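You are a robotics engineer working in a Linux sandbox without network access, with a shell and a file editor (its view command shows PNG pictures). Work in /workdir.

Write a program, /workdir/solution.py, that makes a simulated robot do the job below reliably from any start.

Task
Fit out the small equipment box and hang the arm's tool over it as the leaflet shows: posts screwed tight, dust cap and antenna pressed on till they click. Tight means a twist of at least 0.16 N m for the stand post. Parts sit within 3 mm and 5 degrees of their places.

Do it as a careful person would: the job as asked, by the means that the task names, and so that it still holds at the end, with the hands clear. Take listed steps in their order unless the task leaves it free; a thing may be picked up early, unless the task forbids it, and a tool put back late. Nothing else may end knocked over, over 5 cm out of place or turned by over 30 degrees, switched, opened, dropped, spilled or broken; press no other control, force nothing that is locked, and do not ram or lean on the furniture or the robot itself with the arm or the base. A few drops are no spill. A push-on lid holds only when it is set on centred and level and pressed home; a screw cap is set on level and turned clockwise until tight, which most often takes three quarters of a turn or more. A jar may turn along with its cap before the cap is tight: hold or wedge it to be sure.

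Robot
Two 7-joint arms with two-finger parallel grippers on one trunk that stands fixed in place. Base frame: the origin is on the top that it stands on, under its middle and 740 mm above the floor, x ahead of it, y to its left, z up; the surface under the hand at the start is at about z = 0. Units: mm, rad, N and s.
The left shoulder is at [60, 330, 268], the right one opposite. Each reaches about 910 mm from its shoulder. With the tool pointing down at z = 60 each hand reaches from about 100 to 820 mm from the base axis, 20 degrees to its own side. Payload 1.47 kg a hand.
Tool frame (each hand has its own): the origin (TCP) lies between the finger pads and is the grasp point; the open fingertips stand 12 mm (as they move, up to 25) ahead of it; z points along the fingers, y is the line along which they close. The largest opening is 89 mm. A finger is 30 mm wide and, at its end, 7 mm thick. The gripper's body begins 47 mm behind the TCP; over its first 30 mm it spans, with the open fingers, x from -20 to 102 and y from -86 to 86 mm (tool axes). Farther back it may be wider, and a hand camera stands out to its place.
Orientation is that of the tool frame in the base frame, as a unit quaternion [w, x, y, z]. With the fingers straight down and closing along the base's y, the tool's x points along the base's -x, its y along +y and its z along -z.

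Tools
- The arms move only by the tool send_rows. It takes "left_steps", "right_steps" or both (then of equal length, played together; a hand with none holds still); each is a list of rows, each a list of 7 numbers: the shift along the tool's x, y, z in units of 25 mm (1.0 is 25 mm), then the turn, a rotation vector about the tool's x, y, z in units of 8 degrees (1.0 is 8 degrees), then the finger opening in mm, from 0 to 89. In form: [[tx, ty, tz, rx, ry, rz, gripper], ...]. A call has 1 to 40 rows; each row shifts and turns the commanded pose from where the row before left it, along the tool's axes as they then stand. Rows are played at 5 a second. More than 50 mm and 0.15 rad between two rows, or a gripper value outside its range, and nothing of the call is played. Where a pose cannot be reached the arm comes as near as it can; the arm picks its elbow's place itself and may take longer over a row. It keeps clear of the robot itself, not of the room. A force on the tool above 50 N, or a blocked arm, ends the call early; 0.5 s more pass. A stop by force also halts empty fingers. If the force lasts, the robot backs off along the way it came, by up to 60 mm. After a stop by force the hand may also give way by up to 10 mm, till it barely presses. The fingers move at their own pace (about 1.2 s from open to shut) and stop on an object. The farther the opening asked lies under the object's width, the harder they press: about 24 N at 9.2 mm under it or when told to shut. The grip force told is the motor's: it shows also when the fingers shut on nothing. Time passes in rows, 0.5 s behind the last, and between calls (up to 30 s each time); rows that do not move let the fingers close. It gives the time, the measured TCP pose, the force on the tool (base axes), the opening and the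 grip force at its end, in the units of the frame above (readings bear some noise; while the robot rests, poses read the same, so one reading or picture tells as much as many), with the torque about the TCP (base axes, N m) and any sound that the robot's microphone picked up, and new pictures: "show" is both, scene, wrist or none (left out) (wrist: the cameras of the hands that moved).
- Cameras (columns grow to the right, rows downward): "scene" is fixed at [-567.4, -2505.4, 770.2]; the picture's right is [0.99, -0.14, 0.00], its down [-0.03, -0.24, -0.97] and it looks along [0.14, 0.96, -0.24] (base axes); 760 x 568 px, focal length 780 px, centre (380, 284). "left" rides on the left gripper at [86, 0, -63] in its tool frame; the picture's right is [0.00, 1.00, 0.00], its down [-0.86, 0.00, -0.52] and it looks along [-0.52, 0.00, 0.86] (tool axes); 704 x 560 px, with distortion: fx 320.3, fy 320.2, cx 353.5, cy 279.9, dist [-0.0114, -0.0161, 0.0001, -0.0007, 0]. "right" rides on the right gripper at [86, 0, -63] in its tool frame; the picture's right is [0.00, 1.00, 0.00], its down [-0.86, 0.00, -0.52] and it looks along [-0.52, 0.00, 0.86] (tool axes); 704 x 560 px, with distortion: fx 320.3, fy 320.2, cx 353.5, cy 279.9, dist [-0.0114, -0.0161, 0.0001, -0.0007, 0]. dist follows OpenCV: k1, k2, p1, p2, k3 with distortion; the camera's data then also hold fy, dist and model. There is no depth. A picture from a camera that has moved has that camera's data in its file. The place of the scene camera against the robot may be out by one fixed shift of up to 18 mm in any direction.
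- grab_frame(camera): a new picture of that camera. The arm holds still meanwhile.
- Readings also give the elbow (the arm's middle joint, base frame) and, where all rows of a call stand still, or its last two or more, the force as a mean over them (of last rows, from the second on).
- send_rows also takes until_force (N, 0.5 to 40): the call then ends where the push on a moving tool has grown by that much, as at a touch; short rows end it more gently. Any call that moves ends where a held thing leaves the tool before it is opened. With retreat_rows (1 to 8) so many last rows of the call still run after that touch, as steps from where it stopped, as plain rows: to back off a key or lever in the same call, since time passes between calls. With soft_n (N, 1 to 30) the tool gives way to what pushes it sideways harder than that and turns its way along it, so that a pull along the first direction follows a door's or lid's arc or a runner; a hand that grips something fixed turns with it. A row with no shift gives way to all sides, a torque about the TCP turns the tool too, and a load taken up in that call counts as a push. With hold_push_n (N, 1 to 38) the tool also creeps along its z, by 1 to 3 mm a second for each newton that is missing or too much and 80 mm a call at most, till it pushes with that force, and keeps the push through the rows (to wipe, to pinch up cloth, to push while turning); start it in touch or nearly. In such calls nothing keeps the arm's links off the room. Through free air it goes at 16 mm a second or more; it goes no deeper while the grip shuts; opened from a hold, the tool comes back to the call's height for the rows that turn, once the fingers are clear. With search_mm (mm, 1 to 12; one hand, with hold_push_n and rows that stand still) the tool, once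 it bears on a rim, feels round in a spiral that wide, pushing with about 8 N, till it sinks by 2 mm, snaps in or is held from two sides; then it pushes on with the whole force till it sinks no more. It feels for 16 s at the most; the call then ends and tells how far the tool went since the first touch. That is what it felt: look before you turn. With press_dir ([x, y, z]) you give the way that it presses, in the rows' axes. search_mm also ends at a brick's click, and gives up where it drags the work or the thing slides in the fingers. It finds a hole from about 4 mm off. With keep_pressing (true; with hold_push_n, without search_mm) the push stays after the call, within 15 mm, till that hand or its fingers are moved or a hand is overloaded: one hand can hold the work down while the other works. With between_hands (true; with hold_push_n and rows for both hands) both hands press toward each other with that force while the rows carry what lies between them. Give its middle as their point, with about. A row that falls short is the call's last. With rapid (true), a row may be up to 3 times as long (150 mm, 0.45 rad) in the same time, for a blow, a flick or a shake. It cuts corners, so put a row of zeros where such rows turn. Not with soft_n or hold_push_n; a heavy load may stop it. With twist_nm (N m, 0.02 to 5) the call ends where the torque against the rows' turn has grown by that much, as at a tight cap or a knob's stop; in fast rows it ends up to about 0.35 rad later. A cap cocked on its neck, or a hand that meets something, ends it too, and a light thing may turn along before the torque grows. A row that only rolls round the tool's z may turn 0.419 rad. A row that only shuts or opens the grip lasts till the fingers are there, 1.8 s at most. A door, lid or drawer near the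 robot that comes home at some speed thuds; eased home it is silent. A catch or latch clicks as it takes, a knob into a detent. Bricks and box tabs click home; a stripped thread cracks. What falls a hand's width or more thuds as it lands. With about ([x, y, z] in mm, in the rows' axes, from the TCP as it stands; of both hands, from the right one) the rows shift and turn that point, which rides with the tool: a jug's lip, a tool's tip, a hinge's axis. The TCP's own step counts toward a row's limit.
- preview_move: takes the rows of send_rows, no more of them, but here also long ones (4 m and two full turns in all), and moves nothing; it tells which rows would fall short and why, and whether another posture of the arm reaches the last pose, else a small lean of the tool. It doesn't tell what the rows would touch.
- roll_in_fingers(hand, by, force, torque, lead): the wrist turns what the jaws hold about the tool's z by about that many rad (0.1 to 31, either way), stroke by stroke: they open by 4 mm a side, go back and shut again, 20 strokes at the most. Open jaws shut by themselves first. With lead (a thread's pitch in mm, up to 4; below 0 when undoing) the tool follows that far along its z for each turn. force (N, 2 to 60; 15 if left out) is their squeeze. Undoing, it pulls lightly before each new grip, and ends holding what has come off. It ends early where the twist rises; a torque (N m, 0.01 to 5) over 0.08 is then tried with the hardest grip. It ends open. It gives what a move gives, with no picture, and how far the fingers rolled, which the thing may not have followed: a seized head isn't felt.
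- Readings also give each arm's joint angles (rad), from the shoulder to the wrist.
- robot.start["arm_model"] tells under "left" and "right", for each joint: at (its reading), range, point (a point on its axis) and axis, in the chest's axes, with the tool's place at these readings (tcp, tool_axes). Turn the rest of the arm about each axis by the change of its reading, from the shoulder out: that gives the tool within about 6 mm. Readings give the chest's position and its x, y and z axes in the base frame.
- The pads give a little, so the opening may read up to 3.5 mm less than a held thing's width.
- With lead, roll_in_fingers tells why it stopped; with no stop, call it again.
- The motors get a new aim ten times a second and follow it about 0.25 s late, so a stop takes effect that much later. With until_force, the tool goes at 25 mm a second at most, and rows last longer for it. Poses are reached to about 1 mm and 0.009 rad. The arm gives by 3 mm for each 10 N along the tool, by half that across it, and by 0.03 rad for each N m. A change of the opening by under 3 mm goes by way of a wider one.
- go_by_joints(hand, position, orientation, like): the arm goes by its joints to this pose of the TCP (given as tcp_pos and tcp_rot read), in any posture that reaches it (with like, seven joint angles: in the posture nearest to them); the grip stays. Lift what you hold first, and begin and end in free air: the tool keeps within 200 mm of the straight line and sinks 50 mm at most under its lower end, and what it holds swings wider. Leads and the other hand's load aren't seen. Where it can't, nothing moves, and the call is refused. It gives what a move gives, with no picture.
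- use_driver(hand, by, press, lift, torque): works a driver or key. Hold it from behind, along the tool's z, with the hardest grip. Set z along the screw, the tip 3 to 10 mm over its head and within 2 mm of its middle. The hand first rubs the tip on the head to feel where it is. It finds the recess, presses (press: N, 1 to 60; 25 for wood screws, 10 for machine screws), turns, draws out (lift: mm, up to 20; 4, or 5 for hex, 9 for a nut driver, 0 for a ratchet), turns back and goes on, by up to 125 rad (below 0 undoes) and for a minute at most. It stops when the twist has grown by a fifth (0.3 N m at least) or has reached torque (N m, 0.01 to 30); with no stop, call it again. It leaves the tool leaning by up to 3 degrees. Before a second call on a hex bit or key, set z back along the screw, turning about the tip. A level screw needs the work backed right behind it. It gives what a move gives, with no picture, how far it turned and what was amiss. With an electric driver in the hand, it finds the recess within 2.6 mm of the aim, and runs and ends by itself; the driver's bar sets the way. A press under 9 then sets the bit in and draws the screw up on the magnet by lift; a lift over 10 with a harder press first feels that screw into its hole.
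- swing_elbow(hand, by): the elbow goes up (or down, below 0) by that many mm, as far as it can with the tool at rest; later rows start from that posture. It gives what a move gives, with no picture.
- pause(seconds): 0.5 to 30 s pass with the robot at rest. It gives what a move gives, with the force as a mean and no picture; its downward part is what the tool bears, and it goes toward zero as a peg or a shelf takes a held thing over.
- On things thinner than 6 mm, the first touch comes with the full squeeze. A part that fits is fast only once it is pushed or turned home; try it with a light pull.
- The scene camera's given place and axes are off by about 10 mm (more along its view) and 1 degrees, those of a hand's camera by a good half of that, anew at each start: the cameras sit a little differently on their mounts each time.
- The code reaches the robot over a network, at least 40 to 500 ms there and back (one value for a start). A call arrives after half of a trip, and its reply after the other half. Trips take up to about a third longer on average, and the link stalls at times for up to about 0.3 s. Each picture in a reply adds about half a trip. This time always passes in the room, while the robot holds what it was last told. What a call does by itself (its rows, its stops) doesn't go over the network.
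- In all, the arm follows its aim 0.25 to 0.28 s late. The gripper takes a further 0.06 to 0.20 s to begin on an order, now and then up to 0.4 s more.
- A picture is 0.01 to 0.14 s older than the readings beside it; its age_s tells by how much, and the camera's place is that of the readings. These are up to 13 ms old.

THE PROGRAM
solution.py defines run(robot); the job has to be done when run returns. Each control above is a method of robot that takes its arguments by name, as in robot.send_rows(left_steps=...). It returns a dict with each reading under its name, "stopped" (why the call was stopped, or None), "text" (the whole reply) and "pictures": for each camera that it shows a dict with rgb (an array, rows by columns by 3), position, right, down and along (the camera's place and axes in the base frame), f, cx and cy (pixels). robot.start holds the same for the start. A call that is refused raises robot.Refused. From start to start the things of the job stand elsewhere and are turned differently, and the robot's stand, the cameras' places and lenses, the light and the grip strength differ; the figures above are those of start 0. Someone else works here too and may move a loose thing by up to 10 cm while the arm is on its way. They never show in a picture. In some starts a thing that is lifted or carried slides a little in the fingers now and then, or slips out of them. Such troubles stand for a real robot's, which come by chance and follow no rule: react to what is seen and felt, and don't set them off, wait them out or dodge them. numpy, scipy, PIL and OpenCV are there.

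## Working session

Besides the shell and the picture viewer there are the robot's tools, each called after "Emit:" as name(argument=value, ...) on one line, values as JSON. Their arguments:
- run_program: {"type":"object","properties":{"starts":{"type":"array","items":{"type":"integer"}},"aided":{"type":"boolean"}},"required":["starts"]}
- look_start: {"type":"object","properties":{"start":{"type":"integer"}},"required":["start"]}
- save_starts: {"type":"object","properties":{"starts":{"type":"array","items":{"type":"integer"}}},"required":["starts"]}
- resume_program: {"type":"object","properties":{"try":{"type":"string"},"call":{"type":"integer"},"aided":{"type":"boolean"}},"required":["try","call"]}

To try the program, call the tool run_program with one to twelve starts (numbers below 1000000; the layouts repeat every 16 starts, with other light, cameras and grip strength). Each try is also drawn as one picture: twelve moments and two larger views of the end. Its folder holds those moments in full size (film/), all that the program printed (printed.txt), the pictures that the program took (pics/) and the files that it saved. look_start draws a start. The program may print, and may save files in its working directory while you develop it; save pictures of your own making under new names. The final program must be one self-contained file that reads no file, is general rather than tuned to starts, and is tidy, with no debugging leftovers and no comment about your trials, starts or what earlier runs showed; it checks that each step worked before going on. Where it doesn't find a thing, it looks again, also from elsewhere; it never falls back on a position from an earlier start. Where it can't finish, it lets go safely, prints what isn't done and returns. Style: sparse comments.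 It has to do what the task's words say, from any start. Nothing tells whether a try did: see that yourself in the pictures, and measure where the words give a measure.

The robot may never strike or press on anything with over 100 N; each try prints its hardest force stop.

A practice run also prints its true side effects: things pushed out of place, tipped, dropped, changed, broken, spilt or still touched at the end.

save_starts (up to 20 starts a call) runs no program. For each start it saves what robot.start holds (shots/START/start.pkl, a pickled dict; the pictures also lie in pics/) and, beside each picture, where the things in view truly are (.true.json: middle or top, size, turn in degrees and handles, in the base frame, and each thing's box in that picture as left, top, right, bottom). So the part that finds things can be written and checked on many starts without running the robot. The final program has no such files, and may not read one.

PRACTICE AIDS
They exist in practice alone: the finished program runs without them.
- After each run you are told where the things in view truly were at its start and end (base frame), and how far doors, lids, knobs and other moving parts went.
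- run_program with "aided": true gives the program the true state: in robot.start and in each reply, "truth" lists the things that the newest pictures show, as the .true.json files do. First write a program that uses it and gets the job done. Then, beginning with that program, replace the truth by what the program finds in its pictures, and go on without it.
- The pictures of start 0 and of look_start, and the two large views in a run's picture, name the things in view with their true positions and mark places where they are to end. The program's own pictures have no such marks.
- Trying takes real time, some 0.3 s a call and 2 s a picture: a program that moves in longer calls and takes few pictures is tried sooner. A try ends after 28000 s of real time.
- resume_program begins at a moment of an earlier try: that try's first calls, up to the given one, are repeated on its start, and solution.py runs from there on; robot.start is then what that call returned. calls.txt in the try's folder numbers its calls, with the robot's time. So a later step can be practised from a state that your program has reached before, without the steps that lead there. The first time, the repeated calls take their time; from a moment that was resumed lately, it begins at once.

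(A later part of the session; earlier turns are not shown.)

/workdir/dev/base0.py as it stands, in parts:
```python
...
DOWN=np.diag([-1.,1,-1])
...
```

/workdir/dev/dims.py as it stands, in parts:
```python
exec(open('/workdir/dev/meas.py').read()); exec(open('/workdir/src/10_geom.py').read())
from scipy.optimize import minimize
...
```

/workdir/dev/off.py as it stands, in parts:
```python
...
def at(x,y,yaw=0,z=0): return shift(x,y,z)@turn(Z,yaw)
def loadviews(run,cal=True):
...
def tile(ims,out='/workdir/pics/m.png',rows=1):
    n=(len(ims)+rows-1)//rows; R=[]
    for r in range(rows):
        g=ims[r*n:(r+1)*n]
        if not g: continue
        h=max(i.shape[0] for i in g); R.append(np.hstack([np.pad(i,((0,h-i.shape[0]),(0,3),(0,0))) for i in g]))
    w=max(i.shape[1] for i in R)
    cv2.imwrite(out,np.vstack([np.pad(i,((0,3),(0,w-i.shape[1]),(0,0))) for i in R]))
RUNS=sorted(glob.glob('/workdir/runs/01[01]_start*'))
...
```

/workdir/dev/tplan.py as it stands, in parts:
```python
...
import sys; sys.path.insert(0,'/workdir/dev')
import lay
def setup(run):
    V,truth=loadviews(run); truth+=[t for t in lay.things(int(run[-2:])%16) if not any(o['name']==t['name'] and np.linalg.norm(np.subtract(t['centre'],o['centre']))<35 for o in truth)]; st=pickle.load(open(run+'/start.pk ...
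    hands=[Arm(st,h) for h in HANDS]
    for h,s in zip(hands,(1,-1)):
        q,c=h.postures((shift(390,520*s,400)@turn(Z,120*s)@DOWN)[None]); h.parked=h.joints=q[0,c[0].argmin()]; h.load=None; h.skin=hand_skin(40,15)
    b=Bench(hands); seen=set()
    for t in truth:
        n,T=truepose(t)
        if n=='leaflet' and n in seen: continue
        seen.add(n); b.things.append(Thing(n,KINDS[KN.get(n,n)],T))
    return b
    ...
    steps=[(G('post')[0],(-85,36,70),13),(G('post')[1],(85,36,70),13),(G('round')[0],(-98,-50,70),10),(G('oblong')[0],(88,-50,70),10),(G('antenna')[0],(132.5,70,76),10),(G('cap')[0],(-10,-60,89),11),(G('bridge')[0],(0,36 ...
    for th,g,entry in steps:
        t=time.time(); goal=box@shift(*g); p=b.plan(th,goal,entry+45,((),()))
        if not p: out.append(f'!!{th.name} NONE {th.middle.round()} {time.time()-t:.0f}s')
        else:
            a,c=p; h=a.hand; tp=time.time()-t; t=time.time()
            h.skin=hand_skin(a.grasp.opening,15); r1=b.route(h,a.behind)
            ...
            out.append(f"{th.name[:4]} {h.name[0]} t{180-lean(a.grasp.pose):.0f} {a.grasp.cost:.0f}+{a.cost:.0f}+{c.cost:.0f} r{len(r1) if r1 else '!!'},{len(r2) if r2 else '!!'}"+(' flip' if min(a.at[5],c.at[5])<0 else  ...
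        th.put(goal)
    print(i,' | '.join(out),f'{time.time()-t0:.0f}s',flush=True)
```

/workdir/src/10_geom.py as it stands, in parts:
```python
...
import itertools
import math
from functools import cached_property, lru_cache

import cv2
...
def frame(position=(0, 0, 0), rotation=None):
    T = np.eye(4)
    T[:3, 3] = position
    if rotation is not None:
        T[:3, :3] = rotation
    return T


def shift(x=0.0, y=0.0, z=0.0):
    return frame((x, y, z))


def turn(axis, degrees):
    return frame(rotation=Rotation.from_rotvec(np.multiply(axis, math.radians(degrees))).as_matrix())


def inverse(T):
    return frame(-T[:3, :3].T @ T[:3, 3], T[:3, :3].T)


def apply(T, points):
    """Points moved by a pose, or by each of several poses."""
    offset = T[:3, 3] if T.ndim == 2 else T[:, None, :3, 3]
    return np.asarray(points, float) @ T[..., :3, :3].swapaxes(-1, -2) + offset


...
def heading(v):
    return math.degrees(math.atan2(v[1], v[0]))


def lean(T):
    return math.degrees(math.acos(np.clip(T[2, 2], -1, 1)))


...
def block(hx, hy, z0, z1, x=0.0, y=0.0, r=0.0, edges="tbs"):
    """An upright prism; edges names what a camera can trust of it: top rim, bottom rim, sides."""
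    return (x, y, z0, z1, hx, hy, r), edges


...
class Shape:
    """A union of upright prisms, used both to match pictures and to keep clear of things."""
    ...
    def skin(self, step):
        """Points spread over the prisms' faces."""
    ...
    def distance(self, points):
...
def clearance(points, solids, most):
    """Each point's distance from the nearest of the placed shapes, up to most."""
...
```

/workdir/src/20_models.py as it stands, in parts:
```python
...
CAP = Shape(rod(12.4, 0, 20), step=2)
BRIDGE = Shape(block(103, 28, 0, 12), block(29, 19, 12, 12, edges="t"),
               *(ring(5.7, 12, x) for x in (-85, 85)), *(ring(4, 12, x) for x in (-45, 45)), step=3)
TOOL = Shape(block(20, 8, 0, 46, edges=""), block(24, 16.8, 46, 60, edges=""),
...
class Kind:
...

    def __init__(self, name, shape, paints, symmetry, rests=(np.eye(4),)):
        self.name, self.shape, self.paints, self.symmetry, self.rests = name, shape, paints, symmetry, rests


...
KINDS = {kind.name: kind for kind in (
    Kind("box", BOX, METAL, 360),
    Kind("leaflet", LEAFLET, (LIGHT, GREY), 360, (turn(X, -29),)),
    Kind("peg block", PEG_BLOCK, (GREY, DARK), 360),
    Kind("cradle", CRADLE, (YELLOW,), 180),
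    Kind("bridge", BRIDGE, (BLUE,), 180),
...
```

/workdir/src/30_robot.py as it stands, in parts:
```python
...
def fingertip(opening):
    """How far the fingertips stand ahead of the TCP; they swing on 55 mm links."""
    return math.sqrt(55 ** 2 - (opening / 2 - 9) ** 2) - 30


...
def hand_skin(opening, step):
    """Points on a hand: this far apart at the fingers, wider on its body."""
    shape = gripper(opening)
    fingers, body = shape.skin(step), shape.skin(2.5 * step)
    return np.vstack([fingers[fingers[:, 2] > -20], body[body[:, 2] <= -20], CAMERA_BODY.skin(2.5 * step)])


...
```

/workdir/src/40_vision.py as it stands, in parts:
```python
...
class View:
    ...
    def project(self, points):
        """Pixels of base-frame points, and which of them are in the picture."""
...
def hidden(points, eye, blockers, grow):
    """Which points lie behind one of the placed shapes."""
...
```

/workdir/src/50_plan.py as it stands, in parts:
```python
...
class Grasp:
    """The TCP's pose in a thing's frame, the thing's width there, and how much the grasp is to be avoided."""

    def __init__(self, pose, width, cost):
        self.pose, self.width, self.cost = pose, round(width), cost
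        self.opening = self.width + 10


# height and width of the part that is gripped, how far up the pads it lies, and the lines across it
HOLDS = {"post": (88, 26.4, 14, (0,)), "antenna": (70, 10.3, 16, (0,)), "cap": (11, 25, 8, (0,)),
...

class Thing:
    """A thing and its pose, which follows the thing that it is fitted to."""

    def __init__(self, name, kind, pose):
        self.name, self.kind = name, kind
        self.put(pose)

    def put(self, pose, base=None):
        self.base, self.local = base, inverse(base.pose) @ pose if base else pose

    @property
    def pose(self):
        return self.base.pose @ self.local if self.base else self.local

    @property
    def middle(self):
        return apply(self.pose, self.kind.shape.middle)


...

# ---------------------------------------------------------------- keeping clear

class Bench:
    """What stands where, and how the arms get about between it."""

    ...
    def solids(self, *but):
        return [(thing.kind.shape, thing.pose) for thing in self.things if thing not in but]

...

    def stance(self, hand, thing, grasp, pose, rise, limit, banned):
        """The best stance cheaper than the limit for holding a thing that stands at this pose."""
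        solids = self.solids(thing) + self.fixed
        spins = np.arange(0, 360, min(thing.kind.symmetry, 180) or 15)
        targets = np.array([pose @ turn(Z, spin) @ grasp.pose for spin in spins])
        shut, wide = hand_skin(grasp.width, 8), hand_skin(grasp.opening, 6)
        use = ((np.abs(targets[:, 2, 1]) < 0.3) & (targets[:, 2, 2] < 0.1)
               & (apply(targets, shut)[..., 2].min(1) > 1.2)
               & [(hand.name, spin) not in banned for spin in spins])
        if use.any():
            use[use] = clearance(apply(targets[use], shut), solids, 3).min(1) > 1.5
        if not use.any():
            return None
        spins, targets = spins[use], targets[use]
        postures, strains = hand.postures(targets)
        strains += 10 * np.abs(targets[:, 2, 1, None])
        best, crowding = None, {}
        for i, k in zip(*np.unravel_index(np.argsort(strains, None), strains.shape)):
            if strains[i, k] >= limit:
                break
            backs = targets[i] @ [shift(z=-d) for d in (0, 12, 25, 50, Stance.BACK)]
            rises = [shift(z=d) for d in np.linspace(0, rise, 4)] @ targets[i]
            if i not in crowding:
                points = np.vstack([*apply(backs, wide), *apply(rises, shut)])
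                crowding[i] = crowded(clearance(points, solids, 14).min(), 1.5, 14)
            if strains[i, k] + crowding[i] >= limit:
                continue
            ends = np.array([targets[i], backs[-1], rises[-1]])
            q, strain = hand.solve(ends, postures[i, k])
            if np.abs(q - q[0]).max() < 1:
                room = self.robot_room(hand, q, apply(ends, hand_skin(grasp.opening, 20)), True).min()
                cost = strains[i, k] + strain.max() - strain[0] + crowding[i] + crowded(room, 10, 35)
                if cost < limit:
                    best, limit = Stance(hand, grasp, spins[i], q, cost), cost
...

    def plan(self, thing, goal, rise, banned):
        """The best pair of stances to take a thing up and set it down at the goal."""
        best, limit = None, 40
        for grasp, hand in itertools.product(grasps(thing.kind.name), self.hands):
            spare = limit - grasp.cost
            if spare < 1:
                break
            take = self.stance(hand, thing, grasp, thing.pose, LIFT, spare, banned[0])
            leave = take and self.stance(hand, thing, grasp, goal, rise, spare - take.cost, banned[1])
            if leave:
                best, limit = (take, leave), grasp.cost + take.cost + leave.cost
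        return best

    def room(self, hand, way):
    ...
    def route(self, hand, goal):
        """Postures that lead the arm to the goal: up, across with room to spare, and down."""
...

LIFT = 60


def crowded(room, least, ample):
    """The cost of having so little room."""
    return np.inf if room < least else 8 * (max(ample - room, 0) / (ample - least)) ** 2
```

```bash
cd /workdir && python - <<'E'
s=open('src/20_models.py').read()
s=s.replace('''BRIDGE = Shape(block(103, 28, 0, 12), block(29, 19, 12, 12, edges="t"),
''','''BRIDGE = Shape(*(block(37, 28, 0, 12, x, edges="") for x in (-66, 66)),
               *(block(32, 4.5, 0, 12, y=y, edges="") for y in (-23.5, 23.5)),
               block(103, 28, 0, 0, edges="t"), block(103, 28, 12, 12, edges="t"), block(29, 19, 12, 12, edges="t"),
''')
open('src/20_models.py','w').write(s)
s=open('src/50_plan.py').read()
a=s.index("# height and width"); b=s.index("class Thing")
s=s[:a]+'''# where a thing is gripped: the spot, the heading of the pads, the width, how far up the pads it lies, a cost
HOLDS = {"post": [((0, 0, 88), 0, 26.4, 14, 0)],
         "antenna": [((0, 0, 70), 0, 10.3, 16, 0)],
         "cap": [((0, 0, 11), 0, 25, 8, 0)],
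         "round nest": [((0, 0, 20), 0, 50, 13, 0)],
         "oblong nest": [((0, 0, 20), 0, 44.6, 13, 0), ((0, 0, 20), 90, 76.6, 13, 2)],
         "bridge": [((0, 0, 7), 0, 55.7, 4.5, 0), ((40, 0, 7), 0, 55.7, 4.5, 3), ((-40, 0, 7), 0, 55.7, 4.5, 3),
                    ((66, 0, 7), 90, 74, 4.5, 4), ((-66, 0, 7), 90, 74, 4.5, 4)],
         "tool": [((0, 0, 116), yaw, 43.2, 12, 0) for yaw in range(0, 180, 30)],
         "pin": [((0, 0, 11), 0, 16, 6, 0), ((0, 0, 11), 0, 16, 6, 0)][:1]}


@lru_cache(None)
def grasps(name):
    """All grasps of a kind of thing, the best first."""
    shape, found = KINDS[name].shape, []
    for spot, yaw, width, best, cost in HOLDS[name]:
        tips = np.array([(x, 0, fingertip(width)) for x in (-15, 15)])
        depths = {best} | {depth for depth in (10, 6, 4) if depth < best - 1}
        for tilt, depth, side in itertools.product(range(-120, 121, 15), depths, (0, -8, 8)):
            pose = frame(spot) @ turn(Z, yaw) @ turn(Y, tilt) @ DOWN @ shift(side, 0, depth - fingertip(width))
            slant = min(abs(tilt), abs(abs(tilt) - 90) + 30) / 10 + 8 * (name == "post" and tilt != 0)
            grasp = Grasp(pose, width, cost + slant + abs(side) / 6 + 12 / depth - 12 / best)
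            on_flange = name == "tool" and apply(pose, tips)[:, 2].min() < 103.5
            if not on_flange and shape.distance(apply(pose, hand_skin(grasp.opening, 8))).min() > 3:
                found.append(grasp)
    return sorted(found, key=lambda grasp: grasp.cost)


'''+s[b:]
s=s.replace('[((0, 0, 11), 0, 16, 6, 0), ((0, 0, 11), 0, 16, 6, 0)][:1]}','[((0, 0, 11), 0, 16, 6, 0)]}')
s=s.replace('''                crowding[i] = crowded(clearance(points, solids, 14).min(), 1.5, 14)
''','''                touches = clearance(points, solids, 2).min() < 1.5
                crowding[i] = np.inf if touches else crowded(clearance(points + 10 * Z, solids, 12).min(), 1, 12)
''')
open('src/50_plan.py','w').write(s)
E
export OMP_NUM_THREADS=1; python dev/tplan.py 0 1 2 3 4 5 6 7 > /tmp/p1 2>&1 & python dev/tplan.py 8 9 10 11 12 13 14 15 > /tmp/p2 2>&1; wait; cat /tmp/p1 /tmp/p2
```

```text
0 post r t0 0+0+0 r2,3 | post r t0 0+0+0 r2,4 | roun r t0 0+0+0 r3,4 | oblo l t0 2+0+0 r3,3 | ante r t0 0+0+0 r2,4 | cap l t0 0+0+1 r3,5 | brid r t0 0+3+0 r3,4 | tool r t15 2+1+0 r2,5 4s/0s | pin r t90 4+4+2 r2,5 | !!pin NONE [ 192. -300.    8.] 1s 11s
1 post r t0 0+2+0 r2,2 | post r t0 0+1+0 r2,2 | roun l t0 0+0+0 r3,4 | oblo r t0 2+0+2 r2,5 | ante r t15 2+1+0 r2,2 | cap r t0 0+0+1 r3,3 | brid r t0 0+4+0 r3,4 | tool r t0 0+0+0 r2,3 | pin l t90 4+1+1 r4,6 | pin r t90 4+0+2 r2,5 8s
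2 post r t0 0+0+0 r2,2 | post r t0 0+0+0 r2,4 | roun l t0 0+0+1 r2,5 | oblo l t15 4+1+0 r3,3 | ante r t0 0+0+0 r2,4 | cap r t0 0+0+1 r3,3 | brid l t0 4+0+0 r2,4 | tool l t15 2+3+0 r4,2 10s/0s | pin l t90 4+0+1 r3,6 | pin r t90 4+1+1 r2,5 17s
3 post r t0 0+2+0 r2,2 | post r t0 0+1+0 r2,2 | roun l t0 0+0+0 r2,5 | oblo l t0 0+0+3 r3,4 | ante r t15 2+1+0 r2,2 | cap l t0 0+0+1 r3,2 | brid l t0 4+0+0 r2,4 | tool r t0 1+1+0 r2,3 | pin r t90 4+0+3 r2,6 | pin r t90 4+0+2 r2,5 8s
4 post r t0 0+0+1 r2,2 | post r t0 0+0+0 r2,2 | roun r t0 0+0+0 r3,4 | oblo l t0 3+1+0 r3,2 | ante l t0 0+1+0 r2,2 | cap r t0 0+0+1 r3,3 | brid l t0 0+1+0 r2,4 | tool l t15 2+3+0 r2,2 | pin l t90 4+0+1 r3,6 | pin r t90 4+1+1 r3,5 10s
5 post l t0 0+0+0 r2,3 | post l t0 0+1+0 r2,2 | roun r t0 0+0+0 r3,4 | oblo l t0 2+0+0 r3,3 | ante l t0 0+0+0 r2,2 | cap r t0 0+0+1 r3,3 | brid l t0 4+4+0 r2,4 | tool l t0 0+3+0 r2,3 | pin l t90 4+1+1 r3,6 | !!pin NONE [ 122. -163.    8.] 1s 8s
6 post r t0 0+1+0 r2,2 | post r t0 0+2+0 r2,4 4s/0s | roun r t15 2+2+0 r7,9 6s/2s | oblo l t0 2+2+0 r4,2 | ante l t0 0+1+0 r3,2 | cap r t0 0+0+1 r3,3 | brid l t0 4+1+0 r2,4 | tool l t30 5+2+0 r2,3 | !!pin NONE [ 93. -20.   8.] 0s | !!pin NONE [ 274. -321.    8.] 0s 17s
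7 post r t0 0+0+0 r2,3 | post r t0 0+0+0 r2,3 | roun r t0 0+0+0 r3,4 | oblo l t0 2+1+0 r4,3 | ante r t0 0+0+0 r2,4 | cap r t15 2+5+1 r3,7 12s/0s | brid l t0 0+1+0 r3,4 | tool l t15 2+2+0 r2,3 | pin r t90 5+1+6 r2,5 | pin r t90 4+2+4 r3,6 21s
8 post l t0 0+1+0 r2,3 | post r t0 0+0+0 r2,2 | roun l t0 0+0+1 r3,4 | oblo l t30 3+2+1 r3,4 5s/0s | ante l t0 0+1+0 r2,2 | cap r t0 0+0+1 r3,2 | brid r t0 0+3+0 r3,4 | tool l t15 2+2+0 r2,3 4s/0s | !!pin NONE [  36. -111.    8.] 1s | pin r t90 4+0+1 r3,5 16s
9 post r t0 0+0+0 r2,3 | post r t0 0+0+0 r2,2 | roun l t0 0+0+0 r3,4 | oblo r t0 0+0+6 r2,5 | ante r t0 0+0+0 r2,4 | cap r t0 0+0+3 r3,2 | brid r t0 0+3+0 r3,4 | tool r t0 0+0+0 r2,4 | pin r t90 4+3+1 r2,5 | !!pin NONE [ 183. -230.    8.] 1s 6s
10 post l t0 0+1+0 r2,3 | post r t0 0+0+0 r2,3 | roun r t0 0+0+0 r3,4 | oblo l t15 3+0+2 r3,4 | ante r t0 0+1+0 r2,4 | cap l t0 0+0+1 r2,5 | brid l t0 4+0+0 r3,4 | tool r t0 0+1+0 r2,3 | pin r t90 5+0+6 r2,5 | !!pin NONE [496. -41.   8.] 0s 11s
11 post l t0 0+1+0 r2,3 | post r t0 0+2+0 r2,2 | roun r t0 0+2+0 r3,4 | oblo l t15 2+3+3 r3,7 4s/0s | ante l t0 0+1+0 r2,2 | cap r t0 0+0+1 r3,3 | brid l t0 0+3+0 r3,3 | tool r t0 2+3+0 r2,3 6s/0s | !!pin NONE [138. -68.   8.] 0s | pin l t90 5+0+6 r4,5 17s
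12 post r t0 0+1+0 r2,2 | post r t0 0+2+0 r2,2 | roun r t0 0+1+0 r4,5 | oblo l t0 3+0+0 r3,3 | ante l t0 0+1+0 r2,2 | cap l t0 0+0+1 r2,5 | brid l t0 0+3+0 r2,4 | tool r t0 0+0+0 r2,3 | !!pin NONE [ 224. -156.    8.] 0s | !!pin NONE [109. -18.   8.] 0s 6s
13 post l t0 0+0+0 r2,3 | post l t0 0+0+0 r2,2 | roun l t0 0+0+0 r2,5 | oblo r t0 1+3+3 r3,4 3s/0s | ante l t0 0+0+0 r3,4 | cap l t0 0+0+1 r2,4 | brid r t0 0+1+0 r3,3 | tool l t0 0+0+0 r2,4 | pin l t90 4+4+1 r2,5 | pin l t90 4+3+1 r4,5 8s
14 post l t0 0+1+0 r2,3 | post r t0 0+0+0 r2,2 | roun r t15 2+3+0 r3,4 12s/0s | oblo l t15 3+2+2 r3,4 3s/0s | ante r t0 0+1+0 r2,4 | cap r t15 2+2+1 r3,4 | brid r t0 0+2+0 r3,4 | tool r t0 0+0+0 r2,3 | !!pin NONE [ 444. -344.    8.] 0s | !!pin NONE [ 242. -151.    8.] 0s 23s
15 post l t0 0+0+0 r2,2 | post l t0 0+0+0 r2,2 | roun l t0 0+0+1 r2,5 | oblo r t15 4+0+1 r3,3 | ante l t0 0+0+0 r2,2 | cap r t0 0+0+1 r3,2 | brid l t0 4+1+0 r2,4 | tool l t0 0+2+0 r2,3 | !!pin NONE [502. 102.   8.] 0s | pin r t90 4+2+1 r3,5 6s
```

```bash
cd /workdir && python - <<'E'
s=open('src/50_plan.py').read()
s=s.replace("depths, (0, -8, 8))","depths, (0, -8, 8, -11, 11))").replace("abs(side) / 6 + 12","(side / 8) ** 4 + 12")
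s=s.replace('''    def plan(self, thing, goal, rise, banned):
        """The best pair of stances to take a thing up and set it down at the goal."""
        best, limit = None, 40
        for grasp, hand in itertools.product(grasps(thing.kind.name), self.hands):
            spare = limit - grasp.cost
            if spare < 1:
                break
            take = self.stance(hand, thing, grasp, thing.pose, LIFT, spare, banned[0])
            leave = take and self.stance(hand, thing, grasp, goal, rise, spare - take.cost, banned[1])
            if leave:
                best, limit = (take, leave), grasp.cost + take.cost + leave.cost
        return best
''','''    def plan(self, thing, source, goal, rise, limit):
        """The cheapest way to take a thing up at the source and set it down at the goal."""
        best = None
        for grasp, hand in itertools.product(grasps(thing.kind.name), self.hands):
            spare = limit - grasp.cost
            if spare < 1 + limit / 5:
                break
            take = self.stance(hand, thing, grasp, source, LIFT, spare)
            leave = take and self.stance(hand, thing, grasp, goal, rise, spare - take.cost)
            if leave:
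                limit = grasp.cost + take.cost + leave.cost
                best = Plan(take, leave, goal, limit)
        return best

    def free_spots(self, thing):
        """Roomy places on the table, near the thing and within easy reach."""
        spots = np.mgrid[200:601:20, -560:561:20, 0:1].reshape(3, -1).T.astype(float)
        room = clearance(spots + 20 * Z, self.solids(thing) + self.fixed, 130 + thing.kind.shape.radius)
        reach = np.min([np.linalg.norm(spots - hand.foot[1][:3, 3], axis=1) for hand in self.hands], 0)
        merit = room - 0.1 * np.linalg.norm(spots - thing.middle, axis=1) - 0.3 * np.abs(reach - 350)
        merit[room < 45 + thing.kind.shape.radius] = -np.inf
        for _ in range(3):
            if merit.max() > -np.inf:
                spot = spots[merit.argmax()]
                merit[np.linalg.norm(spots - spot, axis=1) < 200] = -np.inf
                yield spot

    def relay(self, thing, goal, rise, limit):
        """A way to set the thing down elsewhere, from where it goes to its goal more easily."""
        best = None
        for spot in self.free_spots(thing):
            for rest in thing.kind.lays:
                for yaw in range(0, 360 if lean(rest) > 1 else thing.kind.symmetry or 1, 90):
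                    pose = frame(spot) @ turn(Z, yaw) @ rest
                    second = self.plan(thing, pose, goal, rise, min(limit - 1, 14))
                    first = second and self.plan(thing, thing.pose, pose, LIFT, limit - second.cost)
                    if first:
                        best, limit = first, first.cost + second.cost
            if best:
                break
        return best

    def next_move(self, thing, goal, rise):
        """The next carry that brings a thing to its goal: straight there, or by way of the table."""
        direct = self.plan(thing, thing.pose, goal, rise, 30)
        if direct and direct.cost < 12:
            return direct
        return self.relay(thing, goal, rise, direct.cost if direct else 45) or direct
''')
s=s.replace("def stance(self, hand, thing, grasp, pose, rise, limit, banned):","def stance(self, hand, thing, grasp, pose, rise, limit):")
s=s.replace("& [(hand.name, spin) not in banned for spin in spins])","& [not hand.refuses(target) for target in targets])")
s=s.replace("""

# ---------------------------------------------------------------- keeping clear
""","""

Plan = namedtuple("Plan", "take leave goal cost")


# ---------------------------------------------------------------- keeping clear
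""")
open('src/50_plan.py','w').write(s)
s=open('src/10_geom.py').read()
s=s.replace("import math\n","import math\nfrom collections import namedtuple\n")
open('src/10_geom.py','w').write(s)
s=open('src/20_models.py').read()
s=s.replace("symmetry, rests\n","symmetry, rests\n        self.lays = rests[:1]\n")
open('src/20_models.py','w').write(s)
s=open('dev/tplan.py').read()
s=s.replace("h.load=None; h.skin=hand_skin(40,15)","h.load=None; h.refuses=lambda T:False; h.skin=hand_skin(40,15)")
s=s.replace("""    for th,g,entry in steps:
        t=time.time(); goal=box@shift(*g); p=b.plan(th,goal,entry+45,((),()))
""","""    for th,g,entry in steps:
      goal=box@shift(*g)
      for k in range(3 if ONLY in th.name else 0):
        t=time.time(); p=b.next_move(th,goal,entry+45)
""").replace("a,c=p;","a,c=p[:2];").replace("""        th.put(goal)
""","""        if not p or p.goal is goal: break
        th.put(p.goal); out[-1]+=f' VIA {p.goal[:2,3]}'
      th.put(goal)
""").replace("import lay","import lay; ONLY=os.environ.get('ONLY','')")
open('dev/tplan.py','w').write(s)
E
export OMP_NUM_THREADS=1 ONLY=pin; python dev/tplan.py 0 1 2 3 4 5 6 7 > /tmp/p1 2>&1 & python dev/tplan.py 8 9 10 11 12 13 14 15 > /tmp/p2 2>&1; wait; cat /tmp/p1 /tmp/p2
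```

```text
0 pin r t90 4+4+2 r2,5 | pin r t60 11+2+0 r2,2 10s/0s VIA [ 320. -560.] | pin r t90 4+0+2 r2,5 12s
1 pin l t90 4+1+1 r4,6 | pin r t90 4+0+2 r2,5 2s
2 pin l t90 4+0+1 r3,6 | pin r t90 4+1+1 r2,5 2s
3 pin r t90 4+0+3 r2,6 | pin r t90 4+0+2 r2,5 2s
4 pin l t90 4+0+1 r3,6 | pin r t90 4+1+1 r3,5 2s
5 pin l t90 4+1+1 r3,6 | pin r t30 7+5+1 r3,8 flip 12s/0s VIA [ 400. -400.] | pin r t90 4+1+1 r2,5 14s
6 !!pin NONE [ 93. -20.   8.] 17s | !!pin NONE [ 274. -321.    8.] 15s 33s
7 pin r t90 5+1+6 r2,5 | pin r t90 4+2+4 r3,6 5s
8 pin l t15 5+5+0 r!!,!! 2s/7s | pin r t90 4+0+1 r3,5 10s
9 pin r t90 4+3+1 r2,5 | pin l t90 4+3+1 r4,4 15s/0s VIA [200.  40.] | pin r t90 4+0+1 r3,6 18s
10 pin r t90 5+0+6 r2,5 | !!pin NONE [496. -41.   8.] 18s 20s
11 pin r t105 6+2+1 r3,6 13s/0s VIA [ 360. -500.] | pin r t15 5+2+0 r3,5 | pin l t90 5+0+6 r4,5 18s
12 pin r t30 7+4+1 r6,9 flip 7s/1s VIA [ 340. -540.] | pin r t15 5+2+1 r3,5 | pin r t45 9+6+1 r3,6 9s/0s VIA [ 340. -540.] | pin r t90 4+0+2 r2,5 20s
13 pin l t90 4+4+1 r2,5 | pin l t90 4+3+1 r4,5 3s
14 pin r t90 4+0+1 r2,2 8s/0s VIA [ 380. -460.] | pin r t15 5+1+1 r3,5 | !!pin NONE [ 242. -151.    8.] 12s 21s
15 !!pin NONE [502. 102.   8.] 15s | pin r t90 4+2+1 r3,5 17s
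```

```bash
cd /workdir && cat > /tmp/a.py <<'E'
__name__='x'
exec(open('/workdir/dev/tplan.py').read())
ims=[]
for i,p in ((6,(93,-20)),(6,(274,-321)),(10,(496,-41)),(14,(242,-151)),(15,(502,102)),(8,(36,-111))):
    b=setup(RUNS[i]); V,_=loadviews(RUNS[i]); P=np.r_[p,8.]
    th=min([t for t in b.things if t.name=='pin'],key=lambda t:np.linalg.norm(t.middle-P))
    sk=apply(th.pose,PIN.skin(2))
    print(i,p,'shaft heading',round(heading(-th.pose[:3,2])),[(o.name,round(clearance(sk,[(o.kind.shape,o.pose)],90).min()),o.pose[:2,3].round().tolist(),round(heading(o.pose[:3,0]))) for o in b.things if o is not th and clearance(sk,[(o.kind.shape,o.pose)],90).min()<90],clearance(sk,b.fixed,90).min().round(1))
    vs=[v for v in V.values() if v.project(P)[1] and not hidden(P[None],v.eye,v.robot_parts+b.solids(th),3)[0]]
    v=min(vs,key=lambda v:np.linalg.norm((v.eye-P)[:2])); u=v.project(P)[0]
    M=np.array([[2.2,0,200-u[0]*2.2],[0,2.2,200-u[1]*2.2]]); im=cv2.warpAffine(v.rgb[:,:,::-1].copy(),M,(400,400),flags=cv2.INTER_CUBIC); cv2.putText(im,f'{i} {v.name}',(3,15),0,0.6,(255,0,255),2); ims.append(im)
tile(ims,rows=2)
E
python /tmp/a.py
```

```text
6 (93, -20) shaft heading 171 [('box', 54, [260.0, 10.0], -90)] 27.0
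6 (274, -321) shaft heading 139 [('antenna', 61, [312.0, -258.0], -110), ('post', 45, [346.0, -312.0], -110), ('block', 3, [312.0, -258.0], -110)] 90.0
10 (496, -41) shaft heading 51 [('box', 27, [360.0, 10.0], -90), ('leaflet', 28, [538.0, 10.0], -90)] 90.0
14 (242, -151) shaft heading -84 [('oblong', 75, [153.0, -48.0], -97), ('box', 21, [360.0, 10.0], -90), ('block', 61, [368.0, -243.0], -98)] 90.0
15 (502, 102) shaft heading 91 [('box', 43, [360.0, 60.0], -90), ('leaflet', 28, [538.0, 60.0], -90)] 90.0
8 (36, -111) shaft heading 24 [] 60.6
```

View /workdir/pics/m.png

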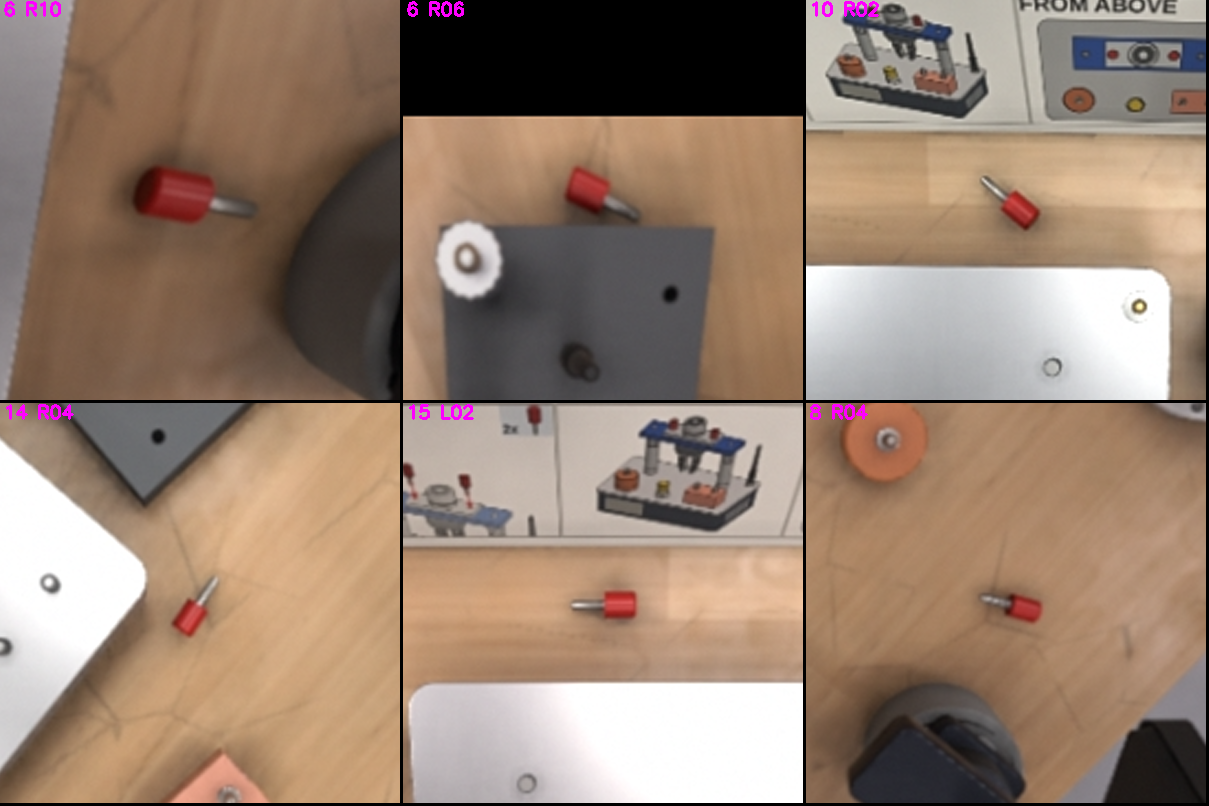

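```bash
cd /workdir && python - <<'E'
s=open('src/50_plan.py').read()
s=s.replace('''    def __init__(self, pose, width, cost):
        self.pose, self.width, self.cost = pose, round(width), cost
        self.opening = self.width + 10
''','''    def __init__(self, pose, width, cost, exact=True):
        self.pose, self.width, self.cost, self.exact = pose, round(width), cost, exact
        self.opening = self.width + 10
''').replace('''there, and how much the grasp is to be avoided."""''','''there, and how much the grasp is to be avoided.

    A thing may shift as a grasp that is not exact closes on it; that will do to get it out of a tight spot.
    """''')
s=s.replace('''@lru_cache(None)
def grasps(name):
    """All grasps of a kind of thing, the best first."""
    shape, found = KINDS[name].shape, []
''','''def skewed_pin_grasps():
    skin = PIN.skin(1.5)
    for tilt, skew, side in itertools.product((-105, -90, -75, 75, 90, 105),
                                              (-80, -70, -40, -20, 20, 40, 70, 80, 90), (0, -5, 5)):
        pose = shift(z=11 * (abs(skew) < 45)) @ turn(Y, tilt) @ DOWN @ turn(Z, skew) @ shift(side)
        x, y, _ = apply(inverse(pose), skin).T
        low, high = y[np.abs(x) < 15].min(), y[np.abs(x) < 15].max()
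        for depth in (6, 4):
            cost = 8 + abs(abs(tilt) - 90) / 10 + abs(side) / 3 + 12 / depth + (45 - abs(abs(skew) - 45)) / 8
            yield Grasp(pose @ shift(0, (low + high) / 2, depth - fingertip(high - low)), high - low, cost, False)


@lru_cache(None)
def grasps(name):
    """All grasps of a kind of thing, the best first."""
    shape, found = KINDS[name].shape, list(skewed_pin_grasps()) if name == "pin" else []
''')
s=s.replace('''        spins = np.arange(0, 360, min(thing.kind.symmetry, 180) or 15)
        targets = np.array([pose @ turn(Z, spin) @ grasp.pose for spin in spins])
        shut, wide = hand_skin(grasp.width, 8), hand_skin(grasp.opening, 6)
        use = ((np.abs(targets[:, 2, 1]) < 0.3) & (targets[:, 2, 2] < 0.1)
               & (apply(targets, shut)[..., 2].min(1) > 1.2)
               & [not hand.refuses(target) for target in targets])
        if use.any():
            use[use] = clearance(apply(targets[use], shut), solids, 3).min(1) > 1.5
        if not use.any():
            return None
        spins, targets = spins[use], targets[use]
        postures, strains = hand.postures(targets)
        strains += 10 * np.abs(targets[:, 2, 1, None])
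''','''        spins = spins_by(thing.kind.symmetry or (15 if lean(pose) < 45 else 7.5))
        targets = pose @ spins @ grasp.pose
        shut, wide = hand_skin(grasp.width, 8), hand_skin(grasp.opening, 6)
        use = (np.abs(targets[:, 2, 1]) < 0.2) & (targets[:, 2, 2] < 0.1)
        use[use] = (apply(targets[use], shut)[..., 2] > np.where(shut[:, 2] < -35, 20, 1.2)).all(1)
        use[use] = [not hand.refuses(target) for target in targets[use]]
        if use.any():
            use[use] = clearance(apply(targets[use], shut), solids, 3).min(1) > 1.5
        if not use.any():
            return None
        spins, targets = spins[use], targets[use]
        postures, strains = hand.postures(targets)
        strains += 15 * np.abs(targets[:, 2, 1, None])
''')
s=s.replace('''    def plan(self, thing, source, goal, rise, limit):''','''    def plan(self, thing, source, goal, rise, limit, exact=True):''')
s=s.replace('''                break
            take = self.stance(''','''                break
            take = (grasp.exact or not exact) and self.stance(''')
s=s.replace('''def relay(self, thing, goal, rise, limit):
        """A way to set the thing down elsewhere, from where it goes to its goal more easily."""''','''def relay(self, thing, goal, rise, limit, later):
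        """A way to set the thing down elsewhere, from where it goes to its goal on the bench as it is later."""''')
s=s.replace("second = self.plan(thing, pose, goal, rise, min(limit - 1, 14))","second = later.plan(thing, pose, goal, rise, min(limit - 1, 14))")
s=s.replace("thing.pose, pose, LIFT, limit - second.cost)","thing.pose, pose, LIFT, limit - second.cost, False)")
s=s.replace("direct.cost if direct else 45) or direct","direct.cost if direct else 50, self) or direct")
s=s.replace('''LIFT = 60

''','''LIFT = 60


@lru_cache(None)
def spins_by(step):
    return np.array([turn(Z, angle) for angle in np.arange(0, 360, step)])

''')
open('src/50_plan.py','w').write(s)
E
cat > dev/tpins.py <<'E'
__name__='x'
exec(open('/workdir/dev/tplan.py').read())
def desc(b,th,p):
    if not p: return 'NONE'
    a,c=p[:2]; h=a.hand
    h.skin=hand_skin(a.grasp.opening,15); r1=b.route(h,a.behind)
    h.joints=a.above; h.load=th; h.skin=np.vstack([hand_skin(a.grasp.width,15),apply(inverse(a.grasp.pose),th.kind.shape.skin(15))]); r2=b.route(h,c.above)
    h.load=None; h.joints=h.parked
    return f"{h.name[0]} t{180-lean(a.grasp.pose):.0f} w{a.grasp.width} {a.grasp.cost:.0f}+{a.cost:.0f}+{c.cost:.0f} r{len(r1) if r1 else '!!'},{len(r2) if r2 else '!!'}"+(' flip' if min(a.at[5],c.at[5])<0 else '')+f' ->{p.goal[:2,3].round()}'
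for i in sys.argv[1:]:
    b=setup(RUNS[int(i)]); f=setup(RUNS[int(i)]); G=lambda n:[t for t in f.things if t.name==n]; box=G('box')[0].pose
    for th,g in [(G('post')[0],(-85,36,70)),(G('post')[1],(85,36,70)),(G('round')[0],(-98,-50,70)),(G('oblong')[0],(88,-50,70)),(G('antenna')[0],(132.5,70,76)),(G('cap')[0],(-10,-60,89)),(G('bridge')[0],(0,36,175)),(G('tool')[0],(0,36,92.6))]: th.put(box@shift(*g))
    pins=[t for t in b.things if t.name=='pin']; f.things=[t for t in f.things if t.name!='pin']+pins
    for th,x in zip(pins,(-45,45)):
        t=time.time(); goal=box@shift(x,36,194.3); d=f.plan(th,th.pose,goal,66,30)
        if d and d.cost<12: continue
        print(i,th.middle.round(),'direct',desc(f,th,d),'| early',desc(b,th,b.relay(th,goal,66,50,f)),'| late',desc(f,th,f.relay(th,goal,66,50,f)),f'{time.time()-t:.0f}s',flush=True)
E
export OMP_NUM_THREADS=1; python dev/tpins.py 0 1 2 3 4 5 6 7 8 > /tmp/p1 2>&1 & python dev/tpins.py 9 10 11 12 13 14 15 > /tmp/p2 2>&1; wait; cat /tmp/p1 /tmp/p2
```

```text
0 [ 192. -300.    8.] direct r t90 w16 5+8+1 r3,5 flip ->[ 396. -135.] | early r t90 w16 4+8+0 r3,4 flip ->[ 340. -560.] | late r t90 w16 4+8+0 r3,2 flip ->[ 340. -560.] 19s
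6 [ 93. -20.   8.] direct NONE | early l t90 w16 5+9+0 r3,4 ->[340. 560.] | late NONE 36s
6 [ 274. -321.    8.] direct NONE | early l t90 w42 14+9+0 r5,7 ->[340. 560.] | late l t90 w42 14+9+0 r5,5 ->[440. 380.] 45s
9 [ 183. -230.    8.] direct NONE | early l t90 w16 4+2+0 r3,4 ->[540. 220.] | late l t90 w16 4+2+1 r3,2 ->[200.  40.] 33s
10 [496. -41.   8.] direct NONE | early r t90 w42 12+2+1 r3,4 ->[ 360. -520.] | late NONE 30s
11 [138. -68.   8.] direct l t90 w16 8+10+1 r4,6 ->[346.   5.] | early r t90 w16 4+2+1 r2,4 ->[ 360. -500.] | late r t105 w16 6+2+1 r3,6 ->[ 360. -500.] 28s
12 [109. -18.   8.] direct r t90 w16 5+11+2 r3,5 ->[396. -35.] | early r t90 w31 18+9+0 r3,4 ->[ 340. -540.] | late r t90 w16 5+11+0 r3,6 ->[ 340. -540.] 25s
14 [ 444. -344.    8.] direct NONE | early r t90 w16 5+6+1 r3,4 ->[ 380. -460.] | late r t90 w16 4+0+1 r2,2 ->[ 380. -460.] 18s
14 [ 242. -151.    8.] direct NONE | early r t90 w41 10+3+1 r6,8 ->[ 360. -500.] | late r t90 w41 10+3+1 r6,8 ->[ 360. -500.] 6s
```

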